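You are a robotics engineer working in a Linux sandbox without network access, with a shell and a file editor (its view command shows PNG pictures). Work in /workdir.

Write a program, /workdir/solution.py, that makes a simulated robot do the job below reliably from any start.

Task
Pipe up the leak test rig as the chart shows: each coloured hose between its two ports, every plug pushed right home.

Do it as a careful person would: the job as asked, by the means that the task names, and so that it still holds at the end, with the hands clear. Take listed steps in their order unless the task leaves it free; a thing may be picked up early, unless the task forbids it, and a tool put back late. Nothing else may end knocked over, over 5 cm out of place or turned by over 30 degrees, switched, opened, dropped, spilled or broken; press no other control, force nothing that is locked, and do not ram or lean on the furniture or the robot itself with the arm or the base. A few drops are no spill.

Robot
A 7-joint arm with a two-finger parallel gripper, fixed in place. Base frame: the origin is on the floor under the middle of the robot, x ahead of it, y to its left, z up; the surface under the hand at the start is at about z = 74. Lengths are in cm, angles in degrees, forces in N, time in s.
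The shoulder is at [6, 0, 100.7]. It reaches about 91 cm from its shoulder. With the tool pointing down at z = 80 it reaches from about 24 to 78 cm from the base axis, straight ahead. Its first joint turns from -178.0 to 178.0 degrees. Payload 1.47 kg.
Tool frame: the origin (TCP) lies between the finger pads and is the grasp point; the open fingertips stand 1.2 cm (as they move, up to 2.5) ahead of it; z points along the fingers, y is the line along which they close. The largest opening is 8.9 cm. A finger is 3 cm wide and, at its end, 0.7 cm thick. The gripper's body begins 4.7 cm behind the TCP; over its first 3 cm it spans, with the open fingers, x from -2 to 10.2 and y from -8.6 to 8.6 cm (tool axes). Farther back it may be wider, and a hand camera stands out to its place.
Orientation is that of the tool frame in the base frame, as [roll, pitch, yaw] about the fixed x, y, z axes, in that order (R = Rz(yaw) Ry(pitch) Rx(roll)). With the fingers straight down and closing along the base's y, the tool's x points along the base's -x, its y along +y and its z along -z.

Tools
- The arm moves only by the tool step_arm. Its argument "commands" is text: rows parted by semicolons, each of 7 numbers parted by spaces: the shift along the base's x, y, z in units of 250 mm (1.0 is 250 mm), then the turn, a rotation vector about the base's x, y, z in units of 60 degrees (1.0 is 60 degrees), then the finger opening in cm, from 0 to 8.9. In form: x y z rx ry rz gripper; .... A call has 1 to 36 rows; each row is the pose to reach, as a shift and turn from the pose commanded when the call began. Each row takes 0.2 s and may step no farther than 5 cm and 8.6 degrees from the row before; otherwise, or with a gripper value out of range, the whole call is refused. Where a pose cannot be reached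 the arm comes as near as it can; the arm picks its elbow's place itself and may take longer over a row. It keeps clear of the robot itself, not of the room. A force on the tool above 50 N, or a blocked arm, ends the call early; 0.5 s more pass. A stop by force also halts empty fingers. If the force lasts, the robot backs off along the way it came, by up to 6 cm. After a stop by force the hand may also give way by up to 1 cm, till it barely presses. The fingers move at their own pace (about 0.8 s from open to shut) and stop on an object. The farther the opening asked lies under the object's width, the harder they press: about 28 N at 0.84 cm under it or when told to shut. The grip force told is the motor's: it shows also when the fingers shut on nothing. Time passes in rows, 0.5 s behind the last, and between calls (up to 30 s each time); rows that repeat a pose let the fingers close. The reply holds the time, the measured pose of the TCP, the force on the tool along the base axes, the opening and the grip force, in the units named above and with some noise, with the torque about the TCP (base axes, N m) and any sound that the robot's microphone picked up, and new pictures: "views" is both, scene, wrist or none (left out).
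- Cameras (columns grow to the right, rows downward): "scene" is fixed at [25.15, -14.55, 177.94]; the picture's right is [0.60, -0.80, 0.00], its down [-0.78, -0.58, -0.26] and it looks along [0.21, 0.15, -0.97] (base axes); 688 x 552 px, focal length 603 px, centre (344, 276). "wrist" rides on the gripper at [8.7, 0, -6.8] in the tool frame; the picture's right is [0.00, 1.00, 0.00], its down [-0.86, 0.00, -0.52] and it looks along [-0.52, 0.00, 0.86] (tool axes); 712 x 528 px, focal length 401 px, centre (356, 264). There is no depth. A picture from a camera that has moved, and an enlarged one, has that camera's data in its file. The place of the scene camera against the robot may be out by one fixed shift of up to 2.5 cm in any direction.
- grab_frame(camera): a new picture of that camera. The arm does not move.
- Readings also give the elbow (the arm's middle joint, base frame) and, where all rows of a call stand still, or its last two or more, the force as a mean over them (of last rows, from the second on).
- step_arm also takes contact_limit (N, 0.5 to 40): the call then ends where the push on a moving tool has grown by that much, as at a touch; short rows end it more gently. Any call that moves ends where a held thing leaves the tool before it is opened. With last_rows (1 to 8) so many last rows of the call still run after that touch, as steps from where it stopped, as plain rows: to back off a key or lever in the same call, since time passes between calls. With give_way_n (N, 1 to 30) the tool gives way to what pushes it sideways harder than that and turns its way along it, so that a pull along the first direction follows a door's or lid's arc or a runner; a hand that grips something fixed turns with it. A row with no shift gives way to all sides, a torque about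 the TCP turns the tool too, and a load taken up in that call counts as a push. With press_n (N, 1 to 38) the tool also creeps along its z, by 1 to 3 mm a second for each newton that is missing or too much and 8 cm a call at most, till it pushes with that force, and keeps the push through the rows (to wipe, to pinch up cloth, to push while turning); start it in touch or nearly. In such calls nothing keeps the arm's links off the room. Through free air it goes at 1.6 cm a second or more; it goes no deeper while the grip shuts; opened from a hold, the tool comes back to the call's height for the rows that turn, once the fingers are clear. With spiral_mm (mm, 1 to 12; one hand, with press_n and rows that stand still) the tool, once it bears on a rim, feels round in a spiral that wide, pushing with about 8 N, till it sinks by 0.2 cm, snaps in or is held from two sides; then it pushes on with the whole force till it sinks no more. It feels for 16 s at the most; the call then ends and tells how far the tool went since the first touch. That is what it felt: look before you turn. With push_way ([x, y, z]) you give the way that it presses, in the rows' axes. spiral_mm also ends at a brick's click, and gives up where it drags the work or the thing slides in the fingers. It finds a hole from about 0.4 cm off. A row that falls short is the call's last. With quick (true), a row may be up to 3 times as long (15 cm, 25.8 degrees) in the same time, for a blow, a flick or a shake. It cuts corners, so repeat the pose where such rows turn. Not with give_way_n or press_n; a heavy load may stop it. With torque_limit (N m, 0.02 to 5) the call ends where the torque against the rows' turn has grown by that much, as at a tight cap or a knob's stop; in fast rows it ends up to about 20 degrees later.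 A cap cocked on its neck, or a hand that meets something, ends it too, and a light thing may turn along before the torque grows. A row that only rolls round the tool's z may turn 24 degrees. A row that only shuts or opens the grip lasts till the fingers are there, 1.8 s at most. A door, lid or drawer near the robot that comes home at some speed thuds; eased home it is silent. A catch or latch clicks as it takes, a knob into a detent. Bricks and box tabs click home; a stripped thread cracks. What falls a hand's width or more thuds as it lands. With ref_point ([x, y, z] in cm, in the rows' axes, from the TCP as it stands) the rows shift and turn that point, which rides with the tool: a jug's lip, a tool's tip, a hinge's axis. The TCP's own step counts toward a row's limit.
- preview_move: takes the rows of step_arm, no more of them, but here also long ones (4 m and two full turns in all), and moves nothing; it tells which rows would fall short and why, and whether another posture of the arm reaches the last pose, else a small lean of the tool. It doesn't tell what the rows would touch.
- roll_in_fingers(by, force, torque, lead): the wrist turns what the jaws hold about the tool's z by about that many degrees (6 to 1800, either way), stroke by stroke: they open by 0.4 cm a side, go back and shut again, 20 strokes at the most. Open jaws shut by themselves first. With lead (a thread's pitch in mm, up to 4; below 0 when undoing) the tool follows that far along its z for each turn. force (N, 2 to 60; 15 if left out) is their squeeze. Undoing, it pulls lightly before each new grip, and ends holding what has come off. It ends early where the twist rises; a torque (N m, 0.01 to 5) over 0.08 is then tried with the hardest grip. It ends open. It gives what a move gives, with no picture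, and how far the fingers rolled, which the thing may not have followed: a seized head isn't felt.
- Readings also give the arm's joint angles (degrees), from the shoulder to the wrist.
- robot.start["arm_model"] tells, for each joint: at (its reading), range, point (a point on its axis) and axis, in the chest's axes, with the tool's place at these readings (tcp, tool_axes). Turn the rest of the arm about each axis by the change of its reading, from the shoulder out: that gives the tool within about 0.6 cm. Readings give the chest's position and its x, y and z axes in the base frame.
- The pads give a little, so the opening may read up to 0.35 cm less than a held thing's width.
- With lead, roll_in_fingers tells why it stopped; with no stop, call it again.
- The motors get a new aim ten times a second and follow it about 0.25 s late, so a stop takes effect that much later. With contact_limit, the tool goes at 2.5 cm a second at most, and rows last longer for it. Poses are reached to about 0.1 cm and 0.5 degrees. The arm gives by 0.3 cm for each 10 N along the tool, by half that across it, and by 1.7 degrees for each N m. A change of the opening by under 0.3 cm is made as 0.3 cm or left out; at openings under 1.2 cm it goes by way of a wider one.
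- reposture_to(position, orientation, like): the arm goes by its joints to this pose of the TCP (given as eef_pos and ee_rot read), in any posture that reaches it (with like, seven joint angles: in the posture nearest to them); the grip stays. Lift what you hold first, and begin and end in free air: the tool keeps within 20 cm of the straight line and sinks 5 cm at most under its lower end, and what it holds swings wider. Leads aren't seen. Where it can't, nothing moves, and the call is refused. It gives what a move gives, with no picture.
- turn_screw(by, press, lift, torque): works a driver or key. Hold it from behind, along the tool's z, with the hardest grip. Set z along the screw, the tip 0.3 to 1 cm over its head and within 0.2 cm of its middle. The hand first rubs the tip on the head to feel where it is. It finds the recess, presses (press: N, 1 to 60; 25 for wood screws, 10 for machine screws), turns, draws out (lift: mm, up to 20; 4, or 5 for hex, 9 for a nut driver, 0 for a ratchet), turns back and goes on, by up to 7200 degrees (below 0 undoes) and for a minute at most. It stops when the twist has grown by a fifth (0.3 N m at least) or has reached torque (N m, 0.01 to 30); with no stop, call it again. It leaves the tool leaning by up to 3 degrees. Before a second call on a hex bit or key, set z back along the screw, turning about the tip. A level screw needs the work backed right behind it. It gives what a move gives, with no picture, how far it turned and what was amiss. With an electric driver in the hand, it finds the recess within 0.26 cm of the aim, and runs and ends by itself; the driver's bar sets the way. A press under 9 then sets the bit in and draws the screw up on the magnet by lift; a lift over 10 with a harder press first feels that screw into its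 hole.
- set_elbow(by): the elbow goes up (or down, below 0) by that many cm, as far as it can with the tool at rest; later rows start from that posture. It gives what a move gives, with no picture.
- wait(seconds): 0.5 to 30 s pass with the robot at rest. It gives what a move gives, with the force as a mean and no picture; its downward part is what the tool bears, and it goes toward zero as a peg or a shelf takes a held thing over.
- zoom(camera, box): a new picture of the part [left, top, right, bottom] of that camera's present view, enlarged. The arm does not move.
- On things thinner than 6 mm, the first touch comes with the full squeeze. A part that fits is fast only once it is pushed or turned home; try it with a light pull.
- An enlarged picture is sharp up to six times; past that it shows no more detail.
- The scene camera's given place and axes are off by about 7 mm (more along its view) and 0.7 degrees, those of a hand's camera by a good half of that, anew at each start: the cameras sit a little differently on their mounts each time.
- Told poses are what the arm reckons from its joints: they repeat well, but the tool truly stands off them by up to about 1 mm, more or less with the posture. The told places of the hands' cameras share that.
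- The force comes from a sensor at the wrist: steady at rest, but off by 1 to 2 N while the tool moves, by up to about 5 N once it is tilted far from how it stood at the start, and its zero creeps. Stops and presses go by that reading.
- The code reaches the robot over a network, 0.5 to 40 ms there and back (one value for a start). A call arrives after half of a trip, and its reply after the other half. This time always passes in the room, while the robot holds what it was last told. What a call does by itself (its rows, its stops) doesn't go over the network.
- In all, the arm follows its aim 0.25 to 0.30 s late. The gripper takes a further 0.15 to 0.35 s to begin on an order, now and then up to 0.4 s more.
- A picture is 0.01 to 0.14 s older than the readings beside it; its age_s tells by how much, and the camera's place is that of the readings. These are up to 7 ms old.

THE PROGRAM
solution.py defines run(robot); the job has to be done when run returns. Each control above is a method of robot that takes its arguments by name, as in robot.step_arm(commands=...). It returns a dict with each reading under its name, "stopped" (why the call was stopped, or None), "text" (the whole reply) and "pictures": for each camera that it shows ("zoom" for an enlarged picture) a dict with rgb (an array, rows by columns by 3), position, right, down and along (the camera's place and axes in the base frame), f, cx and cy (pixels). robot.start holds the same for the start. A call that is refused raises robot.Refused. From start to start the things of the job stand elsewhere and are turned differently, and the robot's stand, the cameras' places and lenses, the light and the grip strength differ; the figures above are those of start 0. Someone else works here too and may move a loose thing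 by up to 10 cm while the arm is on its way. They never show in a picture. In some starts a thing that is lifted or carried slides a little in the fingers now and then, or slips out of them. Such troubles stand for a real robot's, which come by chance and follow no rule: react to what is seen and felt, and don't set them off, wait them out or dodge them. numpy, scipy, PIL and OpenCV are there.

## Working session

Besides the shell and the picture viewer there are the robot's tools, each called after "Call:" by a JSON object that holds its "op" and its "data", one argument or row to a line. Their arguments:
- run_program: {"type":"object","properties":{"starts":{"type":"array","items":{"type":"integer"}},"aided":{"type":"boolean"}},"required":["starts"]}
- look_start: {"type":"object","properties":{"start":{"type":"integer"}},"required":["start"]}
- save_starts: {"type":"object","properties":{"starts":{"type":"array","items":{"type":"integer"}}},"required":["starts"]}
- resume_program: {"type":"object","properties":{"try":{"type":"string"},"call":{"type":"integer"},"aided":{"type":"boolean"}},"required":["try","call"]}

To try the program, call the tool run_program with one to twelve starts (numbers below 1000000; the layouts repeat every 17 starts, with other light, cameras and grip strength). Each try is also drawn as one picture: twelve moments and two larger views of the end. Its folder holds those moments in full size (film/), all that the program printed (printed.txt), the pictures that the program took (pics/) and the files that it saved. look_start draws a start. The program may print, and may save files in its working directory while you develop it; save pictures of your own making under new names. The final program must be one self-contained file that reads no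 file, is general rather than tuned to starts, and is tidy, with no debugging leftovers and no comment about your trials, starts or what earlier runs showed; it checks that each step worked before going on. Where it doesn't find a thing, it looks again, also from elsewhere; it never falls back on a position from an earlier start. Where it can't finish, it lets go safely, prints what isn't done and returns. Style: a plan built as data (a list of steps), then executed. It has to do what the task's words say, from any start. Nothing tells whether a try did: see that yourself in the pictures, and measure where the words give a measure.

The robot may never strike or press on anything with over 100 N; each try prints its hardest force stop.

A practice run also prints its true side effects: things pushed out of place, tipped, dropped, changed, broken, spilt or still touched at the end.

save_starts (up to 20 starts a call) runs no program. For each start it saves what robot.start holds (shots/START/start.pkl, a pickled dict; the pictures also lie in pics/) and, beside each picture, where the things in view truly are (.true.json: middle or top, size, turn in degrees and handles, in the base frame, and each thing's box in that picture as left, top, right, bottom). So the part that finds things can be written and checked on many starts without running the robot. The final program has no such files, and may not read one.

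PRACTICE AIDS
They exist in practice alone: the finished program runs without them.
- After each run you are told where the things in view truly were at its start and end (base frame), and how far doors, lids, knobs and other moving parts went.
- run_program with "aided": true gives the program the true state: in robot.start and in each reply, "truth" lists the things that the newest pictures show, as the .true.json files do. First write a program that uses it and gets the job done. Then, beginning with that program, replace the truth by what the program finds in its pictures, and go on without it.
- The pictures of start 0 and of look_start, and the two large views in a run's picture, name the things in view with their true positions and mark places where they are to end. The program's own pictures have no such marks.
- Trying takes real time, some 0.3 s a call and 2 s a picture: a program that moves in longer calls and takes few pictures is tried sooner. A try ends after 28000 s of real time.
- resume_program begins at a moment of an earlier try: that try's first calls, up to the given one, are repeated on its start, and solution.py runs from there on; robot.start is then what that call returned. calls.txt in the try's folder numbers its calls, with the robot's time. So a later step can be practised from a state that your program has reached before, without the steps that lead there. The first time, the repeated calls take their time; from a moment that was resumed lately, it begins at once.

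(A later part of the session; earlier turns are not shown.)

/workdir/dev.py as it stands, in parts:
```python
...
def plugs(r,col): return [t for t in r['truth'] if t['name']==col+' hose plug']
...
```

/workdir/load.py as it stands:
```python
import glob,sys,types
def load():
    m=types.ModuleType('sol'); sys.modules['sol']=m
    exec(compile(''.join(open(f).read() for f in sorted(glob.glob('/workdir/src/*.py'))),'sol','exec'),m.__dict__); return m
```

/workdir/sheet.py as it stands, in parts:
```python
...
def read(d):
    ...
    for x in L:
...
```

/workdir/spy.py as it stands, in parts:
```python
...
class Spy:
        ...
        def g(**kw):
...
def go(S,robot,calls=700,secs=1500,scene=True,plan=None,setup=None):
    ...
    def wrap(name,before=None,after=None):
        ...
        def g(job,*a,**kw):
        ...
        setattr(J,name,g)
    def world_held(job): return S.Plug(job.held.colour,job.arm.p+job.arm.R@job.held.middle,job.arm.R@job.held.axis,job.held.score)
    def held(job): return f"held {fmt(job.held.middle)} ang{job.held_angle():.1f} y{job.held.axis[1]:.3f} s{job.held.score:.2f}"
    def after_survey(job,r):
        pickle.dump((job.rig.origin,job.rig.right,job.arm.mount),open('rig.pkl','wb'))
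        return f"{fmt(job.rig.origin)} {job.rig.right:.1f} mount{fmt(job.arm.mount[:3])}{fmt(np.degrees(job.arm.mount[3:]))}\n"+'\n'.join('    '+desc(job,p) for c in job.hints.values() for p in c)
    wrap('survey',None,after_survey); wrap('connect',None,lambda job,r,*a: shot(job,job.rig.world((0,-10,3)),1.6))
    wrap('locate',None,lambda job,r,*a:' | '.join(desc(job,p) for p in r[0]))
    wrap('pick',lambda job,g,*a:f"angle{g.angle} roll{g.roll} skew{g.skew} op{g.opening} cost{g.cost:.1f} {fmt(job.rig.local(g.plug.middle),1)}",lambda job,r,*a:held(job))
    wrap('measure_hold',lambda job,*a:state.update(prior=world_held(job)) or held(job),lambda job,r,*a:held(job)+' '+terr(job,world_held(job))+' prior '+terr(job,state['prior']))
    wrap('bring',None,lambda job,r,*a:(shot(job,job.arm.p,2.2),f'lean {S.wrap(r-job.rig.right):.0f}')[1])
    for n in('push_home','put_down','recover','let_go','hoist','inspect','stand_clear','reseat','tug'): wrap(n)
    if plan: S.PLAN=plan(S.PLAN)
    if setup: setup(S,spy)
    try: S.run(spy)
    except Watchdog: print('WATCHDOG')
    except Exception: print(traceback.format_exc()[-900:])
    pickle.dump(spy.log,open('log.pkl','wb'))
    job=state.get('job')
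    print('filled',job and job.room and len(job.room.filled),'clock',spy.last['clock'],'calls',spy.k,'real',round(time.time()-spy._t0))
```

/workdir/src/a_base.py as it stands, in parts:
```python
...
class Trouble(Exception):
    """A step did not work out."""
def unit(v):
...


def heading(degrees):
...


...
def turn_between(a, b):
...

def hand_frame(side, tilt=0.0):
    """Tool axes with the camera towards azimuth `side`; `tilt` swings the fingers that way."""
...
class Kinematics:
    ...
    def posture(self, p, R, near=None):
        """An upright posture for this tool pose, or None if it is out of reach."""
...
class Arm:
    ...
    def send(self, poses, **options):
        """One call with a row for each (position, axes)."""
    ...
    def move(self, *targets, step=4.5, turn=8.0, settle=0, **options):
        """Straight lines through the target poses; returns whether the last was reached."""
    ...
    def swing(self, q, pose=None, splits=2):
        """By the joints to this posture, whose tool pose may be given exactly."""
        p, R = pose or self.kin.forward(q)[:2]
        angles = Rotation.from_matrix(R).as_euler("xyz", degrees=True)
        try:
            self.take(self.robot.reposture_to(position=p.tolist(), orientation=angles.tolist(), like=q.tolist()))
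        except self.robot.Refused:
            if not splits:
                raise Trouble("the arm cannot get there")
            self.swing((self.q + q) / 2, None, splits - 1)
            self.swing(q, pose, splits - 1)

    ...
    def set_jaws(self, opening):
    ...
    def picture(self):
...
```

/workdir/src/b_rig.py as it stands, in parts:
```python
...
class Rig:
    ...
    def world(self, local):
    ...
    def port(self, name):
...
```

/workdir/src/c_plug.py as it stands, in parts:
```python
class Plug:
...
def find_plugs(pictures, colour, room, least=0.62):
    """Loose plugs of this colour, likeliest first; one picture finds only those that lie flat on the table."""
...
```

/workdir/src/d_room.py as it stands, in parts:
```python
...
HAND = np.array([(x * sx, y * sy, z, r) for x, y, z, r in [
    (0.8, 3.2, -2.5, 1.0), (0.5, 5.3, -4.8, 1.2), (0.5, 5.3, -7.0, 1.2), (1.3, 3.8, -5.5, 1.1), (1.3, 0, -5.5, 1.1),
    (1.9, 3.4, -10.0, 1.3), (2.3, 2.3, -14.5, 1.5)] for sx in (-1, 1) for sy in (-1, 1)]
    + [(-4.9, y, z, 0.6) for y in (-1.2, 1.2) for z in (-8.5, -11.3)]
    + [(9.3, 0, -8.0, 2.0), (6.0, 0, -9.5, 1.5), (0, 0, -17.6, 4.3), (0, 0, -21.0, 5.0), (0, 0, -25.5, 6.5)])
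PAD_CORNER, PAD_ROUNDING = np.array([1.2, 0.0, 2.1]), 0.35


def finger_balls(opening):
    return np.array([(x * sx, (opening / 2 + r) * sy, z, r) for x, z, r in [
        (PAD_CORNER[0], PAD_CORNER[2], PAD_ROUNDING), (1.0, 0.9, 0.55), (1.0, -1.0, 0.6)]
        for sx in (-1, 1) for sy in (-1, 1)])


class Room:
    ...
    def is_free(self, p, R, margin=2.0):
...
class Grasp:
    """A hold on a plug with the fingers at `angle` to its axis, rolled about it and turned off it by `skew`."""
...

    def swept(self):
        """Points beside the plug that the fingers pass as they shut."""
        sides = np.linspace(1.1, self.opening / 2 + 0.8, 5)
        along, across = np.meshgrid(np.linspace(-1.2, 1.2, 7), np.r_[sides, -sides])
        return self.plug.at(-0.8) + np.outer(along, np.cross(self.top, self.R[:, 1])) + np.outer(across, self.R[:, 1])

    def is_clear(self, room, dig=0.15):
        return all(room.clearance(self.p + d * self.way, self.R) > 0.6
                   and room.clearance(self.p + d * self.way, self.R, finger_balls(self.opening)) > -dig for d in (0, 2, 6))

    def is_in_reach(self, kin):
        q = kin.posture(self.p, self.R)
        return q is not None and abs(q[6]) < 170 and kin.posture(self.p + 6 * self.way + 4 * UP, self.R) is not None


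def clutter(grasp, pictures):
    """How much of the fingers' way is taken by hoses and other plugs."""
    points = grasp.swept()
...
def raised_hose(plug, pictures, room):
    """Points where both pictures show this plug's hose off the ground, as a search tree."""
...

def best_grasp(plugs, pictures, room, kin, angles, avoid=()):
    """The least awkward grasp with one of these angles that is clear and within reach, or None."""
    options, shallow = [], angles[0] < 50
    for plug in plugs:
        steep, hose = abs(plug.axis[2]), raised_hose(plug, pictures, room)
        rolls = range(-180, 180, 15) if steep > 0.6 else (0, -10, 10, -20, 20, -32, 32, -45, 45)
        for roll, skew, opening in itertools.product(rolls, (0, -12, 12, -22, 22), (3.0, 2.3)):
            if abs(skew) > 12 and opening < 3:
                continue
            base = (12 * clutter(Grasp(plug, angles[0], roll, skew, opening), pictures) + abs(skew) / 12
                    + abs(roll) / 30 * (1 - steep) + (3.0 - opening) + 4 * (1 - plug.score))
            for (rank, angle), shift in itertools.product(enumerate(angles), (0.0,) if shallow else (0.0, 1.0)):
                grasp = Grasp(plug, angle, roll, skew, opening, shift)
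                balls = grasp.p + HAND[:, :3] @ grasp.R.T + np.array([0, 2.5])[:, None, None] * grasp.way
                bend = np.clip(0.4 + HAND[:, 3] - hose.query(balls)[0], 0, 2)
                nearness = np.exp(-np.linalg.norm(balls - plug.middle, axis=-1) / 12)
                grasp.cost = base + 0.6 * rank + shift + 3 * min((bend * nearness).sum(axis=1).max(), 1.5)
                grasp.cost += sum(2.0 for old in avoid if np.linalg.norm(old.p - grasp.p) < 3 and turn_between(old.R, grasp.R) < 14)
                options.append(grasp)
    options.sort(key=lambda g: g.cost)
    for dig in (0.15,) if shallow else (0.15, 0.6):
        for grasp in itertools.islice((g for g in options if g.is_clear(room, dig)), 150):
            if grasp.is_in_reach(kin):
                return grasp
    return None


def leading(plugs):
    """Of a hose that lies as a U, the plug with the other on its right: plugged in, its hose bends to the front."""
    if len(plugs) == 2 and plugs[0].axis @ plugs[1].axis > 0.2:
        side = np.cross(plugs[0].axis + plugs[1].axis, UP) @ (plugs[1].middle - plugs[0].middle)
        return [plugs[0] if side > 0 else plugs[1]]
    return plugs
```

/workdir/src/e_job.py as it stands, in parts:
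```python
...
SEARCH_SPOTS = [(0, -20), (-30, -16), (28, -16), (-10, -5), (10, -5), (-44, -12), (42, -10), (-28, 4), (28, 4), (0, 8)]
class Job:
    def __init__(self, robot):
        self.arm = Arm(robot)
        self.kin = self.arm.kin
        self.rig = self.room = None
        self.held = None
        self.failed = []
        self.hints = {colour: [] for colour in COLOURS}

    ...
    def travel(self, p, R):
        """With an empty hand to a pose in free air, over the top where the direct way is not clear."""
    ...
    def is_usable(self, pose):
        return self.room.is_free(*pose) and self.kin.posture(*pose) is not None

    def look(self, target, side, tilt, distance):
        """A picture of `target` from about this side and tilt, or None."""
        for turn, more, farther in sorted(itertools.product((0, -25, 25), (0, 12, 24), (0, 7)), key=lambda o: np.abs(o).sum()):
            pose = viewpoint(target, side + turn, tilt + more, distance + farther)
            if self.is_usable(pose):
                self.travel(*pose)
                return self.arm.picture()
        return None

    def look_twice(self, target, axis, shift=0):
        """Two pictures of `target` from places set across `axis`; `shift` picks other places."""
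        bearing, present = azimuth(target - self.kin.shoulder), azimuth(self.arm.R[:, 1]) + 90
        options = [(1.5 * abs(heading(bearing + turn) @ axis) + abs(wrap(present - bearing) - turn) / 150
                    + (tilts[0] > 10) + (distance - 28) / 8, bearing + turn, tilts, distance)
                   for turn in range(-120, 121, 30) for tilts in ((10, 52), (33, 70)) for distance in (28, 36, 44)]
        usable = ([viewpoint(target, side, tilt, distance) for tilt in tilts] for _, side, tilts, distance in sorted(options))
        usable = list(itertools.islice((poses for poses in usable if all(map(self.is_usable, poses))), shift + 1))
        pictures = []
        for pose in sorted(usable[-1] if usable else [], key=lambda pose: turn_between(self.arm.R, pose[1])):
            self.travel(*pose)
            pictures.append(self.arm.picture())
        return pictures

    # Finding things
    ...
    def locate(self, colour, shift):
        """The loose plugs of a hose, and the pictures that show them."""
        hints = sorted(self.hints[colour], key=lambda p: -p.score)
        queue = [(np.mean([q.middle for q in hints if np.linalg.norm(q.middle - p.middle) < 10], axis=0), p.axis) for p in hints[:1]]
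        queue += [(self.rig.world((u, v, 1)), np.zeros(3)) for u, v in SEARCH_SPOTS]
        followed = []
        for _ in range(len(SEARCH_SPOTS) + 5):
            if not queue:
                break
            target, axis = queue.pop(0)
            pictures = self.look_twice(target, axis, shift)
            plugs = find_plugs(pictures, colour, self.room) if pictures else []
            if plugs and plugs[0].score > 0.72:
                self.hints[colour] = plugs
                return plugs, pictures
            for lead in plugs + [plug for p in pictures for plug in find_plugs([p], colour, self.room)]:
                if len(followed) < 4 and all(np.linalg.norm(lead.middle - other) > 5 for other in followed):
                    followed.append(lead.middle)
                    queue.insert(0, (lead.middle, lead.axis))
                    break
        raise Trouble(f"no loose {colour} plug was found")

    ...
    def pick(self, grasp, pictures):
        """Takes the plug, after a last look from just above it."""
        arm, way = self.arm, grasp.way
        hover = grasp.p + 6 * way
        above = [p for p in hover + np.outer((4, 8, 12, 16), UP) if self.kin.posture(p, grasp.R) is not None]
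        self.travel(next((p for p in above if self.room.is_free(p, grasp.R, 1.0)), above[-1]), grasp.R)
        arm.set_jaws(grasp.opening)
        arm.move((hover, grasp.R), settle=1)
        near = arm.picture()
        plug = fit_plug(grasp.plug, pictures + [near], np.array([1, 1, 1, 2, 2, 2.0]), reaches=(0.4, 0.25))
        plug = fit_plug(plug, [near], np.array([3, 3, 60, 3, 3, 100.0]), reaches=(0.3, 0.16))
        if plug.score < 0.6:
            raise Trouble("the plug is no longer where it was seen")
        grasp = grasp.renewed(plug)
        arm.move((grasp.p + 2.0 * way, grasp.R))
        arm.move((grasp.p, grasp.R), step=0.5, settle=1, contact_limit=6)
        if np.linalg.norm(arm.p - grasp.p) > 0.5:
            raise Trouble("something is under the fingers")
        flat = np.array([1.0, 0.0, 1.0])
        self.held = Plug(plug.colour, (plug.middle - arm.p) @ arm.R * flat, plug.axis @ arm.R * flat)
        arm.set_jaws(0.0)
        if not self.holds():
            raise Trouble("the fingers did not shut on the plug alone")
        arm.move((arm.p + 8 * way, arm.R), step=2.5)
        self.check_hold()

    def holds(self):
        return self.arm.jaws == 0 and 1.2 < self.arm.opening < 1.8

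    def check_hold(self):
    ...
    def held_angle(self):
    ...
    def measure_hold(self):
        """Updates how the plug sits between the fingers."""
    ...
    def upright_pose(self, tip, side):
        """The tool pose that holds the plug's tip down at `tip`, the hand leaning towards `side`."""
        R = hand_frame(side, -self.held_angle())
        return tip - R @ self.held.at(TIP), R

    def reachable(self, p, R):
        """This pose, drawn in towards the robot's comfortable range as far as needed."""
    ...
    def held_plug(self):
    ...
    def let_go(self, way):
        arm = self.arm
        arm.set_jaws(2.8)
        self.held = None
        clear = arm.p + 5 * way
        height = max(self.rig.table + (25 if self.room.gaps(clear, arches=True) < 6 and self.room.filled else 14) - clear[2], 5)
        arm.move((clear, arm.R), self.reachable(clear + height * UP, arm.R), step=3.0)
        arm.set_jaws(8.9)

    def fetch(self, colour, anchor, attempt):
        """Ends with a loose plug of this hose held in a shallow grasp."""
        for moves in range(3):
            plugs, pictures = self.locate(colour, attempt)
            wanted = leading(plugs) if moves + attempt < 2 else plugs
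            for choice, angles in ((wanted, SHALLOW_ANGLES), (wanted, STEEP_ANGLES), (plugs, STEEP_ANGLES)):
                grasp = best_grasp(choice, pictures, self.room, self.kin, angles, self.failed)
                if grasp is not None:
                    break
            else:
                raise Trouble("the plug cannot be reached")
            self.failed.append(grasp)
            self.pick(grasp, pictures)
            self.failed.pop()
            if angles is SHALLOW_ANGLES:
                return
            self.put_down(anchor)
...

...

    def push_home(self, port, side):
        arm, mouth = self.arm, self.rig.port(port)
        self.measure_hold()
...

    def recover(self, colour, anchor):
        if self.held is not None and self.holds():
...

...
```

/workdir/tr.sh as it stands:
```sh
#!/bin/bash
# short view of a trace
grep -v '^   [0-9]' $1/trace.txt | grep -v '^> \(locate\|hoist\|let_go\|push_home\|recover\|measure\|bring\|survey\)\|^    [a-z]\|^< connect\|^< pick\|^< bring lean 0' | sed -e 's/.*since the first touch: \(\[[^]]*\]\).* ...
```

```bash
cd /workdir; grep -h -B7 -A8 'REFUSED' runs/012_start10/trace.txt | grep -v 'pic#\|TEXT' | cut -c1-175 | head -24; grep -c REFUSED runs/01[0-2]*/trace.txt; grep -ho 'q \[[^]]*\]' runs/012_start*/trace.txt | python3 -c "
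import sys,numpy as np
Q=np.array([eval(l[2:]) for l in sys.stdin]); print(len(Q)); print(np.percentile(Q,[0,1,5,50,95,99,100],axis=0))"
```

```text
   275 step_a 1  494.2 [20.02, 39.33, 78.86] [173, -34, 41] F [1.7, 1.1, 4.0] op 2.96 q [67, 6, 7, 148, -89, 25, 119]  {'stops so far': '2, the hardest at 50 N'}
   276 step_a 8  496.4 [19.87, 39.17, 98.73] [173, -34, 41] F [-0.7, -0.7, 1.0] op 2.96 q [76, -25, 4, 146, -38, 42, 66]  {'stops so far': '2, the hardest at 50 N'}
   277 step_a 1  498.2 [19.92, 39.18, 98.73] [173, -33, 41] F [-0.3, -0.8, 1.1] op 8.88 q [76, -25, 4, 146, -38, 42, 66]  {'stops so far': '2, the hardest at 50 N'}
> locate red 2 
   278 repost 1  499.4 [18.16, 38.35, 103.68] [-170, -38, 17] F [-0.2, -1.0, 0.9] op 8.88 q [80, -33, 5, 146, -38, 47, 86]  {'stops so far': '2, the hardest at 50 N'}
   279 repost 1  500.6 [16.67, 36.73, 92.48] [180, -33, 8] F [-0.5, -1.1, 0.6] op 8.88 q [86, -17, 3, 146, -41, 53, 108]  {'stops so far': '2, the hardest at 50 N'}
   REFUSED reposture_to it found no way there; nothing moved
   281 repost 1  501.9 [11.73, 35.44, 87.63] [170, -48, 11] F [-0.6, -1.3, 1.3] op 8.88 q [100, -1, 6, 142, -50, 68, 131]  {'stops so far': '2, the hardest at 50 N'}
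   REFUSED reposture_to it found no way there; nothing moved
   REFUSED reposture_to it found no way there; nothing moved
! locate the arm cannot get there
> recover red None 
! connect red is not in A
> connect yellow SHUT B 
> locate yellow 0 
   282 repost 1  504.0 [-9.25, 55.21, 89.84] [-180, -52, 5] F [-0.2, -1.1, 1.6] op 8.88 q [123, 42, 0, 78, -44, 91, 130]  {'stops so far': '2, the hardest at 50 N'}
   284 repost 1  505.5 [3.36, 56.35, 92.59] [180, -10, 6] F [-0.8, -0.5, 0.2] op 8.88 q [95, 20, 2, 98, -12, 63, 96]  {'stops so far': '2, the hardest at 50 N'}
--
> recover green None 
> let_go 
   448 step_a 1  829.3 [12.8, 42.27, 78.19] [-166, -44, -176] F [0.2, 1.0, -1.3] op 2.72 q [64, 35, 2, 106, 29, 78, -140]  {'stops so far': '2, the hardest at 50 N'}
   449 step_a 4  830.7 [12.86, 42.23, 88.21] [-166, -44, -176] F [0.3, 0.8, -1.4] op 2.72 q [62, 24, 4, 104, 27, 89, -134]  {'stops so far': '2, the hardest at 50 N'}
   450 step_a 1  832.5 [12.87, 42.24, 88.23] [-166, -44, -176] F [0.4, 1.1, -1.2] op 8.88 q [62, 24, 4, 104, 27, 89, -134]  {'stops so far': '2, the hardest at 50 N'}
> locate green 2 
runs/010_start0/trace.txt:3
runs/010_start13/trace.txt:0
runs/010_start3/trace.txt:0
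runs/010_start6/trace.txt:3
runs/011_start20/trace.txt:0
runs/011_start23/trace.txt:3
runs/011_start3/trace.txt:0
runs/011_start6/trace.txt:0
runs/012_start0/trace.txt:0
runs/012_start10/trace.txt:6
runs/012_start13/trace.txt:0
runs/012_start8/trace.txt:3
1361
[[ -88.   -58.  -113.    24.  -148.   -84.  -169. ]
 [ -60.4  -41.   -47.2   43.   -96.4    8.  -167. ]
 [ -29.   -25.   -26.    65.   -71.    32.  -161. ]
 [  46.    18.     1.   122.    10.    67.    56. ]
 [  96.    53.    27.   149.    62.   106.   155. ]
 [ 111.8   73.    53.4  152.    80.   117.   164.4]
 [ 123.    79.    66.   156.    92.   127.   168. ]]
```

```bash
cd /workdir; python3 - <<'E'
import re
p='src/d_room.py'; s=open(p).read()
s=s.replace('''    return np.array([(x * sx, (opening / 2 + r) * sy, z, r) for x, z, r in [
        (PAD_CORNER[0], PAD_CORNER[2], PAD_ROUNDING), (1.0, 0.9, 0.55), (1.0, -1.0, 0.6)]
        for sx in (-1, 1) for sy in (-1, 1)])
''','''    return np.array([(x * sx, (opening / 2 + r) * sy, z, r) for x, z, r in [
        (PAD_CORNER[0], PAD_CORNER[2], PAD_ROUNDING), (1.1, 1.4, 0.42), (1.0, 0.6, 0.55), (1.0, -1.0, 0.6)]
        for sx in (-1, 0, 1) for sy in (-1, 1)])
''')
a=s.index('    def swept(self):'); b=s.index('    def is_clear(self')
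s=s[:a]+'''    def swept(self):
        """Points beside the plug that the fingers pass as they shut."""
        sides = np.linspace(min(1.1, self.opening / 2), self.opening / 2 + 0.8, 5)
        along, across = np.meshgrid(np.linspace(-1.2, 1.2, 7) + self.shift, np.r_[sides, -sides])
        return self.plug.at(-0.8) + np.outer(along, np.cross(self.top, self.R[:, 1])) + np.outer(across, self.R[:, 1])

    def overlap(self, others):
        """How deep the fingers would run into these plugs."""
        balls = finger_balls(self.opening)
        centres = self.p + balls[:, :3] @ self.R.T + np.array([0, 0.8, 2])[:, None, None] * self.way
        depths = [0.0]
        for other in others:
            along = np.clip((centres - other.middle) @ other.axis, SHOULDER + 0.3, FACE - 0.3)
            depths.append((BODY_RADIUS + balls[:, 3] - np.linalg.norm(centres - other.at(along[..., None]), axis=-1)).max())
        return max(depths)

'''+s[b:]
a=s.index('def best_grasp'); b=s.index('def leading')
s=s[:a]+'''def best_grasp(plugs, others, pictures, room, kin, angles, avoid=()):
    """The least awkward grasp with one of these angles that is clear and within reach, or None."""
    options, shallow = [], angles[0] < 50
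    bites = [(3.0, 0.0), (2.3, 0.0)] + ([] if shallow else [(3.0, 1.0), (2.3, 1.0), (1.6, STEM_SHIFT)])
    for plug in plugs:
        steep, hose = abs(plug.axis[2]), raised_hose(plug, pictures, room)
        near = [other for other in others if 0.5 < np.linalg.norm(other.middle - plug.middle) < 9]
        rolls = range(-180, 180, 15) if steep > 0.6 else (0, -10, 10, -20, 20, -32, 32, -45, 45)
        for roll, skew, (opening, shift) in itertools.product(rolls, (0, -12, 12, -22, 22), bites):
            if abs(skew) > 12 and opening < 3:
                continue
            base = (12 * clutter(Grasp(plug, angles[0], roll, skew, opening, shift), pictures) + (skew / 13) ** 2
                    + abs(roll) / 30 * (1 - steep) + (3.0 - opening) + shift + 4 * (1 - plug.score))
            for rank, angle in enumerate((90,) if shift == STEM_SHIFT else angles):
                grasp = Grasp(plug, angle, roll, skew, opening, shift)
                overlap = grasp.overlap(near)
                if overlap > (0.25 if shallow else 0.9):
                    continue
                balls = grasp.p + HAND[:, :3] @ grasp.R.T + np.array([0, 2.5])[:, None, None] * grasp.way
                bend = np.clip(0.4 + HAND[:, 3] - hose.query(balls)[0], 0, 2)
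                nearness = np.exp(-np.linalg.norm(balls - plug.middle, axis=-1) / 12)
                grasp.cost = base + 0.6 * rank + 14 * overlap + 3 * min((bend * nearness).sum(axis=1).max(), 1.5)
                grasp.cost += sum(3.0 for old in avoid if np.linalg.norm(old.p - grasp.p) < 2 and turn_between(old.R, grasp.R) < 20)
                options.append(grasp)
    options.sort(key=lambda g: g.cost)
    for dig in (0.15,) if shallow else (0.15, 0.6):
        for grasp in itertools.islice((g for g in options if g.is_clear(room, dig)), 150):
            if grasp.is_in_reach(kin):
                return grasp
    return None


'''+s[b:]
s=s.replace("PAD_CORNER, PAD_ROUNDING = np.array([1.2, 0.0, 2.1]), 0.35\n","PAD_CORNER, PAD_ROUNDING = np.array([1.2, 0.0, 2.1]), 0.35\nSTEM_SHIFT = 2.9\n")
open(p,'w').write(s)

p='src/e_job.py'; s=open(p).read()
a=s.index('    def push_home(self'); b=s.index('    def recover(self')
s=s[:a]+'''    def press(self, start, weight):
        """Pushes the plug down in short steps, giving way sideways; returns whether it snapped in."""
        arm, aim, snapped = self.arm, self.arm.p, False
        for _ in range(22):
            push = arm.force - weight
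            if snapped or push[2] > 36 or (push[2] > 11 and start - arm.p[2] < 0.65) or start - arm.p[2] > 3.0:
                break
            step = np.r_[np.clip(0.022 * push[:2], -0.15, 0.15), -0.3 if push[2] < 14 else -0.2]
            aim = aim + step
            arm.send([(arm.p + step, arm.R)])
            snapped = "snap" in str(arm.reading.get("heard"))
            if arm.reading["stopped"]:
                return snapped
        if snapped and arm.force[2] - weight[2] < 20:
            aim = aim - 0.25 * UP
            arm.send([(arm.p - 0.25 * UP, arm.R)])
        arm.send([(arm.p + 0.85 * (arm.p[2] - aim[2]) * UP, arm.R)])
        return snapped

    def push_home(self, port, side):
        """Straight in first; failing that, feeling for the bore."""
        arm, mouth = self.arm, self.rig.port(port)
        for feel in (False, True, False):
            self.measure_hold()
            p, R = self.upright_pose(mouth + 0.4 * UP, side)
            arm.move((p, R), step=1.5, settle=2)
            if feel:
                arm.send([(arm.p, arm.R)] * 4, press_n=24, spiral_mm=5, push_way=[0, 0, -1])
                home = "snap" in str(arm.reading.get("heard"))
            else:
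                home = self.press(arm.p[2], arm.force)
            if not home:
                depth = p[2] - arm.p[2]
                arm.move((arm.p + 2.5 * UP, arm.R), step=0.5, contact_limit=14)
                self.check_hold()
                home = depth > 1.4 and arm.p[2] < p[2] - 1.0
            if home:
                self.room.filled.add(port)
                return self.let_go(unit(heading(side) + 0.8 * UP))
            arm.move((p + 2 * UP, R))
        raise Trouble("the plug did not snap in")

'''+s[b:]
s=s.replace('''        R = hand_frame(side, -self.held_angle())
        return tip - R @ self.held.at(TIP), R
''','''        R = hand_frame(side, -self.held_angle())
        R = Rotation.from_rotvec(np.cross(R @ self.held.axis, -UP)).as_matrix() @ R
        return tip - R @ self.held.at(TIP), R
''')
s=s.replace('''            wanted = leading(plugs) if moves + attempt < 2 else plugs
''','''            others = plugs + [p for c in COLOURS if c != colour and self.hints[c] for p in find_plugs(pictures, c, self.room)]
            wanted = leading(plugs) if moves + attempt < 2 else plugs
''').replace("best_grasp(choice, pictures,","best_grasp(choice, others, pictures,")
s=s.replace('''        if not self.holds():
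            raise Trouble("the fingers did not shut on the plug alone")
''','''        self.width = arm.opening
        if not (1.3 < self.width < 1.75 if grasp.angle < 50 else self.width > 0.3):
            raise Trouble("the fingers did not shut on the plug alone")
''').replace('''        return self.arm.jaws == 0 and 1.2 < self.arm.opening < 1.8
''','''        return self.arm.jaws == 0 and self.arm.opening > max(0.2, min(self.width, 1.5) - 0.3)
''').replace("        self.held = None\n        self.failed","        self.held, self.width = None, 0.0\n        self.failed")
s=s.replace('''        usable = list(itertools.islice((poses for poses in usable if all(map(self.is_usable, poses))), shift + 1))
        pictures = []
        for pose in sorted(usable[-1] if usable else [], key=lambda pose: turn_between(self.arm.R, pose[1])):
            self.travel(*pose)
            pictures.append(self.arm.picture())
        return pictures
''','''        usable = list(itertools.islice((poses for poses in usable if all(map(self.is_usable, poses))), shift + 3))
        for poses in (usable[shift:] + usable[:shift])[:3]:
            pictures = [self.view_from(pose) for pose in sorted(poses, key=lambda pose: turn_between(self.arm.R, pose[1]))]
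            if all(pictures):
                return pictures
        return []
''')
s=s.replace('''            if self.is_usable(pose):
                self.travel(*pose)
                return self.arm.picture()
        return None
''','''            picture = self.is_usable(pose) and self.view_from(pose)
            if picture:
                return picture
        return None
''').replace('''    def look(self, target''','''    def view_from(self, pose):
        try:
            self.travel(*pose)
        except Trouble:
            return None
        return self.arm.picture()

    def look(self, target''')
s=s.replace('''        return self.room.is_free(*pose) and self.kin.posture(*pose) is not None
''','''        p, R = pose
        beside_column = p[2] < self.rig.table + 20 and np.linalg.norm(p[:2]) < 38
        return not beside_column and self.room.is_free(p, R) and self.kin.posture(p, R) is not None
''')
s=s.replace('''        queue += [(self.rig.world((u, v, 1)), np.zeros(3)) for u, v in SEARCH_SPOTS]
''','''        spots = [self.rig.world((u, v, 1)) for u, v in SEARCH_SPOTS]
        spots.sort(key=lambda spot: np.linalg.norm(spot - hints[0].middle) if hints else 0)
        queue += [(spot, np.zeros(3)) for spot in spots]
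''')
s=s.replace('''        if not self.holds():
            raise Trouble("the plug slipped out")
''','''        if not self.holds():
            plug = self.held_plug()
            self.hints[plug.colour] = [Plug(plug.colour, plug.middle * [1, 1, 0] + (self.rig.table + 1) * UP, plug.axis, 1.0)]
            raise Trouble("the plug slipped out")
''')
s=s.replace('''        arm.move((clear, arm.R), self.reachable(clear + height * UP, arm.R), step=3.0)
''','''        if not arm.move((arm.p + 2.5 * way, arm.R), step=0.5, contact_limit=15):
            arm.set_jaws(1.9)
        arm.move((clear, arm.R), self.reachable(clear + height * UP, arm.R), step=3.0)
''')
open(p,'w').write(s)
p='spy.py'; s=open(p).read()
s=s.replace("'tug'): wrap(n)","'tug'): wrap(n)\n    wrap('press',None,lambda job,r,*a:f'{r} depth {a[0]-job.arm.p[2]-0.4:.2f}')")
s=s.replace("op{g.opening} cost","op{g.opening} sh{g.shift} cost")
open(p,'w').write(s)
p='tr.sh'; s=open(p).read()
s=s.replace("survey\\)","survey\\|press\\)")
open(p,'w').write(s)
E
cat > solution.py <<'E'
import sys
sys.path.insert(0,'/workdir')
from load import load; S=load()
import spy
def run(robot): spy.go(S,robot,calls=800,secs=1700)
E
cp solution.py my/dev_solution.py; cat t7.py | head -30
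```

```text
from load import load; S=load()
import pickle,numpy as np,time
L=pickle.load(open('my/layouts.pkl','rb'))
S.raised_hose=lambda plug,*a: S.cKDTree([plug.middle-99*S.UP])
class Rb: pass
for lay in range(17):
    s=lay if L[lay][0] else lay+17
    rb=Rb(); rb.start=pickle.load(open(f'shots/{s}/start.pkl','rb')); job=S.Job(rb); kin=job.kin
    job.rig=rig=S.Rig(*L[s][0]); job.room=room=S.Room(rig); txt=''; t0=time.time()
    for col in S.COLOURS:
        for t in L[s][1]:
            if t['name']==col+' hose plug':
                c=np.array(t['centre'])+[0,0,.05]; a=S.heading(t['yaw']-90)
                if a@rig.axes[:,1]>0.2: a=-a
                job.hints[col].append(S.Plug(col,c,a,1.0))
    f=lambda p:f"({rig.local(p.middle)[0]:.0f},{rig.local(p.middle)[1]:.0f},{S.wrap(S.azimuth(p.axis)-rig.right):.0f})"
    for col,a,b in S.CHART:
        P=S.leading(job.hints[col])
        g=S.best_grasp(P,[],room,kin,(30,36,42))
        if g: txt+=f" {col[0]}:{g.angle},{g.cost:.1f}"
        else:
            g=S.best_grasp(P,[],room,kin,S.STEEP_ANGLES); job.held=S.Plug(col,(g.plug.middle-g.p)@g.R,g.plug.axis@g.R)
            txt+=f" {col[0]}:{g.angle}{f(P[0])}>{f(job.lay_by(P[0],None))}"
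        job.hints[col]=[]; room.filled|={a,b}
    print(lay,txt,f'{time.time()-t0:.1f}')
```

Call:
{"op": "run_program", "data": {
  "starts": [0,8,10,13],
  "aided": true
}}

```text
start 0: the program ran to its end; ended at 1088 s after 766 calls; force stops 0; side effects: none; picture: runs/014_start0/film.png
truly, at the start (base frame, cm): blue air hose middle [39.6, 20.5, 74.5]; blue hose plug middle [30.5, 18.1, 74.7], turned -86.0 degrees; blue hose plug middle [30.8, 13.9, 74.7], turned -86.0 degrees; red air hose middle [41.1, -21.4, 74.3]; red hose plug middle [30.4, -19.5, 74.7], turned -64.0 degrees; red hose plug middle [32.2, -23.2, 74.7], turned -64.0 degrees; yellow air hose middle [44.0, 37.6, 74.3]; yellow hose plug middle [34.8, 43.2, 74.7], turned -110.0 degrees; yellow hose plug middle [33.4, 39.2, 74.7], turned -110.0 degrees; green air hose middle [51.8, 21.7, 74.3]; green hose plug middle [41.1, 22.8, 74.8], turned -85.0 degrees; green hose plug middle [41.5, 18.6, 74.8], turned -85.0 degrees; white air hose middle [43.6, -37.8, 74.3]; white hose plug middle [34.4, -32.3, 74.7], turned -109.0 degrees; white hose plug middle [33.0, -36.3, 74.7], turned -109.0 degrees
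truly, at the end (base frame, cm): blue air hose middle [48.3, 7.2, 85.1]; blue hose plug middle [55.5, 7.8, 79.6], turned -46.0 degrees; blue hose plug middle [46.7, 12.6, 79.2], turned 14.0 degrees; red air hose middle [53.3, 0.1, 82.1]; red hose plug middle [49.6, 9.3, 76.4], turned -107.0 degrees; red hose plug middle [45.7, -0.4, 79.2], turned -26.0 degrees; yellow air hose middle [48.8, 1.7, 88.2]; yellow hose plug middle [55.5, -2.2, 79.6], turned -61.0 degrees; yellow hose plug middle [45.7, 6.6, 79.2], turned 1.0 degrees; green air hose middle [47.8, -2.0, 82.9]; green hose plug middle [39.2, -9.2, 75.0], turned -49.0 degrees; green hose plug middle [55.5, -7.2, 79.6], turned -4.0 degrees; white air hose middle [50.6, -6.9, 84.8]; white hose plug middle [43.1, -6.1, 76.7], turned -65.0 degrees; white hose plug middle [45.7, -12.6, 79.2], turned -23.0 degrees; folded blue t-shirt middle [42.4, 68.1, 76.9], turned -89.0 degrees
red to A: the plug cannot be reached
red to A: something is under the fingers
red to A: the plug cannot be reached
Not done: red is not in A
green to SENSE: the plug does not lie fit for a grasp
green to SENSE: something is under the fingers
green to SENSE: the plug does not lie fit for a grasp
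Not done: green is not in SENSE
white to FILL: the plug did not snap in
white to D: no loose white plug was found
white to D: no loose white plug was found
white to D: no loose white plug was found
Not done: white is not in D
filled 7 clock 1088.0 calls 763 real 1624

start 8: the program ran to its end; ended at 933 s after 709 calls; force stops 0; side effects: green hose b is still touched; picture: runs/014_start8/film.png
truly, at the start (base frame, cm): blue air hose middle [29.8, 65.6, 75.2]; blue hose plug middle [26.0, 60.4, 74.7], turned -40.0 degrees; blue hose plug middle [29.2, 57.6, 74.7], turned -41.0 degrees; red air hose middle [68.2, 30.3, 75.0]; red hose plug middle [60.1, 24.5, 74.9], turned 116.0 degrees; red hose plug middle [61.2, 22.2, 74.7], turned 144.0 degrees; yellow air hose middle [22.5, 72.5, 74.5]; yellow hose plug middle [11.7, 69.8, 74.8], turned -65.0 degrees; yellow hose plug middle [14.5, 65.5, 75.2], turned -63.0 degrees; green air hose middle [18.0, 68.2, 74.5]; green hose plug middle [14.0, 58.7, 74.7], turned -11.0 degrees; green hose plug middle [17.2, 57.3, 74.7], turned -12.0 degrees; white air hose middle [66.7, 23.0, 74.9]; white hose plug middle [66.1, 12.5, 74.8], turned 8.0 degrees; white hose plug middle [69.5, 12.7, 74.8], turned 4.0 degrees; hose chart middle [50.5, 65.2, 87.3], turned -41.0 degrees
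truly, at the end (base frame, cm): blue air hose middle [28.4, 40.6, 82.3]; blue hose plug middle [28.6, 41.5, 76.0], turned -73.0 degrees; blue hose plug middle [31.2, 49.0, 79.4], turned 50.0 degrees; red air hose middle [44.7, 42.7, 82.2]; red hose plug middle [39.7, 39.1, 79.2], turned -147.0 degrees; red hose plug middle [44.3, 48.3, 79.8], turned -10.0 degrees; yellow air hose middle [43.0, 43.3, 85.0]; yellow hose plug middle [47.9, 44.8, 79.6], turned 30.0 degrees; yellow hose plug middle [34.7, 44.1, 79.2], turned 42.0 degrees; green air hose middle [46.3, 24.5, 88.4]; green hose plug middle [51.5, 27.2, 79.4], turned 35.0 degrees; green hose plug middle [46.6, 19.7, 81.6], turned 4.0 degrees; white air hose middle [43.2, 43.4, 79.5]; white hose plug middle [45.9, 34.5, 75.6], turned 23.0 degrees; white hose plug middle [34.7, 38.3, 75.9], turned -73.0 degrees
blue to IN: the fingers did not shut on the plug alone
blue to IN: the plug did not snap in
blue to IN: the plug did not snap in
Not done: blue is not in IN
yellow to SHUT: the plug did not snap in
yellow to B: the plug is no longer where it was seen
green to SENSE: the plug did not snap in
WATCHDOG
filled 6 clock 933.2 calls 703 real 1700

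start 10: the program ran to its end; ended at 976 s after 715 calls; force stops 0; side effects: white hose b is still touched; picture: runs/014_start10/film.png
truly, at the start (base frame, cm): blue air hose middle [20.9, 42.9, 74.8]; blue hose plug middle [14.0, 34.9, 74.7], turned -34.0 degrees; blue hose plug middle [17.5, 32.6, 74.7], turned -34.0 degrees; red air hose middle [43.9, 24.9, 77.8]; red hose plug middle [39.7, 17.1, 74.8], turned -35.0 degrees; red hose plug middle [43.4, 15.0, 74.7], turned -32.0 degrees; yellow air hose middle [6.4, 65.2, 74.3]; yellow hose plug middle [-0.8, 57.2, 74.7], turned -31.0 degrees; yellow hose plug middle [2.8, 55.1, 74.7], turned -31.0 degrees; green air hose middle [19.9, 47.1, 74.3]; green hose plug middle [10.2, 42.7, 74.7], turned -55.0 degrees; green hose plug middle [12.5, 39.2, 74.7], turned -55.0 degrees; white air hose middle [79.6, 15.0, 74.3]; white hose plug middle [68.9, 15.7, 74.7], turned -83.0 degrees; white hose plug middle [69.4, 11.5, 74.7], turned -83.0 degrees; hose chart middle [55.3, 60.0, 87.3], turned -52.0 degrees
truly, at the end (base frame, cm): blue air hose middle [31.1, 50.0, 88.1]; blue hose plug middle [37.2, 48.2, 80.3], turned -3.0 degrees; blue hose plug middle [27.7, 45.5, 79.2], turned 33.0 degrees; red air hose middle [41.0, 38.8, 81.3]; red hose plug middle [40.8, 44.7, 79.6], turned -20.0 degrees; red hose plug middle [36.1, 35.6, 79.2], turned 71.0 degrees; yellow air hose middle [37.4, 43.3, 88.0]; yellow hose plug middle [44.3, 41.2, 79.8], turned -51.0 degrees; yellow hose plug middle [31.2, 40.5, 79.2], turned 36.0 degrees; green air hose middle [53.2, 31.9, 84.6]; green hose plug middle [47.8, 37.6, 79.6], turned 0.0 degrees; green hose plug middle [48.0, 23.7, 79.3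], turned -44.0 degrees; white air hose middle [39.5, 13.6, 108.1]; white hose plug middle [40.9, 15.3, 91.7], turned 60.0 degrees; white hose plug middle [43.1, 20.7, 112.6], turned 72.0 degrees
red to A: the fingers did not shut on the plug alone
yellow to SHUT: the plug did not snap in
yellow to B: the plug did not snap in
green to SENSE: the plug did not snap in
WATCHDOG
filled 8 clock 975.9 calls 715 real 1704

start 13: the program ran to its end; ended at 719 s after 509 calls; force stops 0; side effects: none; picture: runs/014_start13/film.png
truly, at the start (base frame, cm): blue air hose middle [28.2, 54.1, 74.3]; blue hose plug middle [19.0, 51.1, 74.7], turned -80.0 degrees; blue hose plug middle [19.8, 47.0, 74.7], turned -80.0 degrees; red air hose middle [67.2, 22.5, 74.5]; red hose plug middle [56.2, 22.0, 74.7], turned -77.0 degrees; red hose plug middle [57.9, 17.4, 74.8], turned -74.0 degrees; yellow air hose middle [17.1, 58.3, 74.7]; yellow hose plug middle [7.7, 53.0, 74.7], turned -47.0 degrees; yellow hose plug middle [10.5, 49.9, 74.7], turned -47.0 degrees; green air hose middle [20.2, 70.3, 74.3]; green hose plug middle [14.7, 61.0, 74.7], turned -19.0 degrees; green hose plug middle [18.7, 59.6, 74.7], turned -19.0 degrees; white air hose middle [58.1, 18.1, 74.3]; white hose plug middle [47.4, 17.0, 74.7], turned -74.0 degrees; white hose plug middle [48.7, 13.0, 74.7], turned -73.0 degrees
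truly, at the end (base frame, cm): blue air hose middle [36.1, 45.7, 84.6]; blue hose plug middle [40.8, 51.8, 79.6], turned 22.0 degrees; blue hose plug middle [31.2, 49.0, 79.2], turned 60.0 degrees; red air hose middle [35.8, 47.2, 82.7]; red hose plug middle [44.3, 48.3, 79.6], turned 39.0 degrees; red hose plug middle [41.3, 46.0, 75.5], turned -121.0 degrees; yellow air hose middle [29.8, 41.2, 81.4]; yellow hose plug middle [39.8, 43.9, 76.2], turned 34.0 degrees; yellow hose plug middle [34.7, 44.1, 79.2], turned 47.0 degrees; green air hose middle [54.8, 47.3, 78.4]; green hose plug middle [51.4, 41.2, 79.6], turned -5.0 degrees; green hose plug middle [65.8, 45.1, 75.0], turned 55.0 degrees; white air hose middle [48.4, 36.8, 87.5]; white hose plug middle [54.9, 37.6, 80.2], turned 1.0 degrees; white hose plug middle [48.4, 30.4, 79.2], turned 48.0 degrees; hose chart middle [60.6, 62.0, 87.3], turned -31.0 degrees
blue to AIR: the plug did not snap in
yellow to B: the plug slipped out
yellow to B: something is under the fingers
yellow to B: the plug is no longer where it was seen
Not done: yellow is not in B
filled 9 clock 719.4 calls 509 real 1194
```

```bash
cd /workdir; ./tr.sh runs/014_start13 175 | sed -e 's/ err\[[^]]*\]//g' | grep -v '^> put_down\|bring lean'; for s in 0 8 10; do echo == $s; ./tr.sh runs/014_start$s | grep '^> connect\|^< press\|sank' | tr '\n' ' ' | sed -e 's/> connect/\n/g' -e 's/< press//g' -e 's/  */ /g'; done
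```

```text
< survey [47.83 44.69 73.99] -45.0 mount[-0.29 -0.03 -0.31][-0.04 -0.01 -0.13]
> connect blue AIR IN 
 blue [-25.0 -15.9 0.9] az-125 dip0 s1.00 yaw0 tilt90/90 | blue [-21.6 -18.3 0.9] az-124 dip0 s1.00 yaw1 tilt90/90
  pick angle42 roll10 skew-22 op3.0 sh0.0 cost7.8 [-21.6 -18.3 0.9]
 [-0.10 -0.08 2.99] ang42.4 y-0.085 s0.67 yaw81 tilt5/11
< press False depth 0.29
 [-0.17 -0.10 2.94] ang42.5 y-0.116 s0.96 yaw74 tilt2/2
      sank [0.23, -0.09, -0.96]
 [-0.23 -0.02 2.89] ang43.1 y-0.024 s0.97 yaw-97 tilt5/11
< press False depth 0.09
! push_home the plug did not snap in
 blue [-24.4 -22.3 0.9] az172 dip1 s1.00 yaw1 tilt89/90 | blue [-22.6 -15.8 0.9] az158 dip2 s1.00 yaw-1 tilt88/90
  pick angle30 roll10 skew0 op3.0 sh0.0 cost0.5 [-24.4 -22.3 0.9]
 [-0.60 -0.01 2.94] ang30.6 y-0.011 s0.88 yaw48 tilt1/3
< press True depth 1.60
> connect blue IN AIR 
 blue [-2.6 -20.8 1.1] az-20 dip20 s0.96 yaw8 tilt70/72
  pick angle30 roll0 skew0 op3.0 sh0.0 cost0.2 [-2.6 -20.8 1.1]
 [-0.57 0.01 2.70] ang30.2 y0.008 s0.91 yaw-135 tilt0/3
< press True depth 1.51
> connect red OPEN A 
 red [21.9 -10.3 0.9] az-122 dip1 s1.00 yaw-0 tilt89/90 | red [26.4 -12.3 0.9] az-119 dip4 s1.00 yaw0 tilt86/87
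  pick angle75 roll10 skew0 op3.0 sh0.0 cost0.4 [26.4 -12.3 0.9]
 red [30.6 -22.7 1.0] az-84 dip4 s1.00 yaw-0 tilt86/87 | red [39.2 -9.1 1.0] az13 dip4 s0.95 yaw1 tilt86/90
  pick angle36 roll0 skew0 op3.0 sh0.0 cost0.9 [30.6 -22.7 1.0]
 [-0.44 0.00 2.72] ang36.0 y0.005 s0.87 yaw-179 tilt0/3
< press True depth 1.55
> connect red A OPEN 
 red [-0.4 -19.1 1.1] az-27 dip18 s1.00 yaw13 tilt72/74
  pick angle30 roll32 skew0 op3.0 sh0.0 cost0.7 [-0.4 -19.1 1.1]
 [-0.79 0.03 2.92] ang30.4 y0.031 s0.93 yaw-83 tilt2/3
< press True depth 1.47
> connect yellow SHUT B 
 yellow [-34.3 -22.7 0.9] az-92 dip-0 s1.00 yaw0 tilt90/90 | yellow [-30.1 -22.9 0.9] az-92 dip0 s1.00 yaw0 tilt90/90
  pick angle30 roll0 skew0 op3.0 sh0.0 cost0.4 [-30.1 -22.9 0.9]
 [-0.65 0.02 2.54] ang29.9 y0.019 s0.83 yaw-82 tilt1/2
< press True depth 1.48
> connect yellow B SHUT 
 yellow [1.5 -15.9 1.0] az12 dip5 s1.00 yaw9 tilt85/85
  pick angle36 roll10 skew12 op3.0 sh0.0 cost6.4 [1.5 -15.9 1.0]
 [-0.23 0.02 3.05] ang36.1 y0.023 s0.34 yaw-57 tilt1/16
< press False depth 0.09
 [-0.26 0.12 3.02] ang36.1 y0.137 s0.39 yaw-37 tilt6/15
      sank [0.25, -0.52, 0.06]
! push_home the plug slipped out
 yellow [-5.6 -5.9 2.2] az75 dip30 s0.89 yaw85 tilt60/61
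  pick angle75 roll10 skew0 op3.0 sh0.0 cost9.9 [-5.6 -5.9 2.2]
! pick something is under the fingers
 yellow [-19.0 8.6 1.9] az138 dip70 s0.81 yaw140 tilt20/61 | yellow [-5.5 -6.6 2.1] az65 dip49 s0.78 yaw67 tilt41/61
  pick angle36 roll-30 skew12 op3.0 sh0.0 cost12.8 [-5.5 -6.6 2.1]
! pick the plug is no longer where it was seen
! connect yellow is not in B
> connect green SENSE C 
 green [-34.9 -12.0 0.9] az-64 dip0 s0.97 yaw-0 tilt90/90 | green [-31.2 -10.2 0.9] az-64 dip0 s0.96 yaw-0 tilt90/90
  pick angle75 roll10 skew0 op3.0 sh0.0 cost0.5 [-31.2 -10.2 0.9]
 green [-36.6 -18.7 0.9] az-122 dip-0 s0.99 yaw-0 tilt90/90 | green [-27.2 -22.9 0.9] az-96 dip1 s0.97 yaw0 tilt89/90
  pick angle30 roll0 skew0 op3.0 sh0.0 cost0.3 [-27.2 -22.9 0.9]
 [-0.48 -0.01 2.79] ang30.0 y-0.015 s0.89 yaw94 tilt1/4
< press True depth 1.67
> connect green C SENSE 
 green [17.8 -22.0 1.1] az-22 dip18 s0.93 yaw24 tilt72/72
  pick angle30 roll0 skew12 op3.0 sh0.0 cost1.2 [17.8 -22.0 1.1]
 [-0.49 -0.01 2.81] ang30.3 y-0.009 s0.74 yaw128 tilt1/5
< press False depth 0.08
 [-0.52 0.06 2.79] ang30.5 y0.063 s0.88 yaw-38 tilt4/5
      sank [0.17, -0.12, -1.19]
> connect white FILL D 
 white [21.5 -23.0 0.9] az-147 dip1 s1.00 yaw1 tilt89/90 | white [20.6 -20.4 0.9] az-138 dip0 s1.00 yaw0 tilt90/90
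  pick angle30 roll0 skew0 op2.3 sh0.0 cost1.7 [21.5 -23.0 0.9]
 [-0.57 -0.01 2.73] ang29.8 y-0.014 s0.19 yaw127 tilt1/3
< press True depth 1.71
> connect white D FILL 
 white [17.6 -18.7 1.0] az1 dip17 s1.00 yaw20 tilt73/74
  pick angle30 roll10 skew12 op3.0 sh0.0 cost4.0 [17.6 -18.7 1.0]
 [-0.38 0.09 2.87] ang30.5 y0.095 s0.16 yaw-46 tilt6/5
< press False depth 1.64
== 0

 blue AIR IN True depth 1.43 
 blue IN AIR True depth 1.40 
 red OPEN A False depth 0.05 sank [-0.01, -0.36, -1.35] 
 red A OPEN 
 yellow SHUT B True depth 1.44 
 yellow B SHUT True depth 1.64 
 green SENSE C 
 green C SENSE True depth 1.40 
 white FILL D False depth 0.14 sank [0.01, 0.05, -0.43] False depth 0.20 True depth 1.43 
 white D FILL == 8

 blue AIR IN False depth 1.46 sank [0.29, -0.21, -0.91] False depth 1.25 
 blue IN AIR False depth 1.23 sank [-0.71, -0.39, -0.52] False depth 0.68 False depth 0.21 sank [-0.45, 0.49, -0.47] False depth 0.20 
 red OPEN A True depth 2.29 
 red A OPEN True depth 1.26 
 yellow SHUT B False depth 2.05 sank [0.09, 0.02, -0.41] False depth 1.53 True depth 1.58 
 yellow B SHUT True depth 1.46 
 green SENSE C False depth 1.66 sank [0.08, -0.24, -0.54] False depth 0.96 False depth 1.66 
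 green C SENSE == 10

 blue AIR IN True depth 1.45 
 blue IN AIR False depth 1.56 
 red OPEN A False depth 0.12 sank [0.08, -0.06, -0.99] 
 red A OPEN True depth 1.48 
 yellow SHUT B False depth 2.15 sank [0.35, -0.23, -0.67] False depth 2.29 True depth 1.65 
 yellow B SHUT False depth 1.33 sank [-0.09, -0.19, -0.4] False depth 1.10 True depth 1.33 
 green SENSE C False depth 0.16 sank [0.82, -0.56, -1.53] False depth 1.58 False depth -0.41 sank [-0.17, -0.53, -0.43] True depth 1.32 
 green C SENSE True depth 1.67 
 white FILL D 
```

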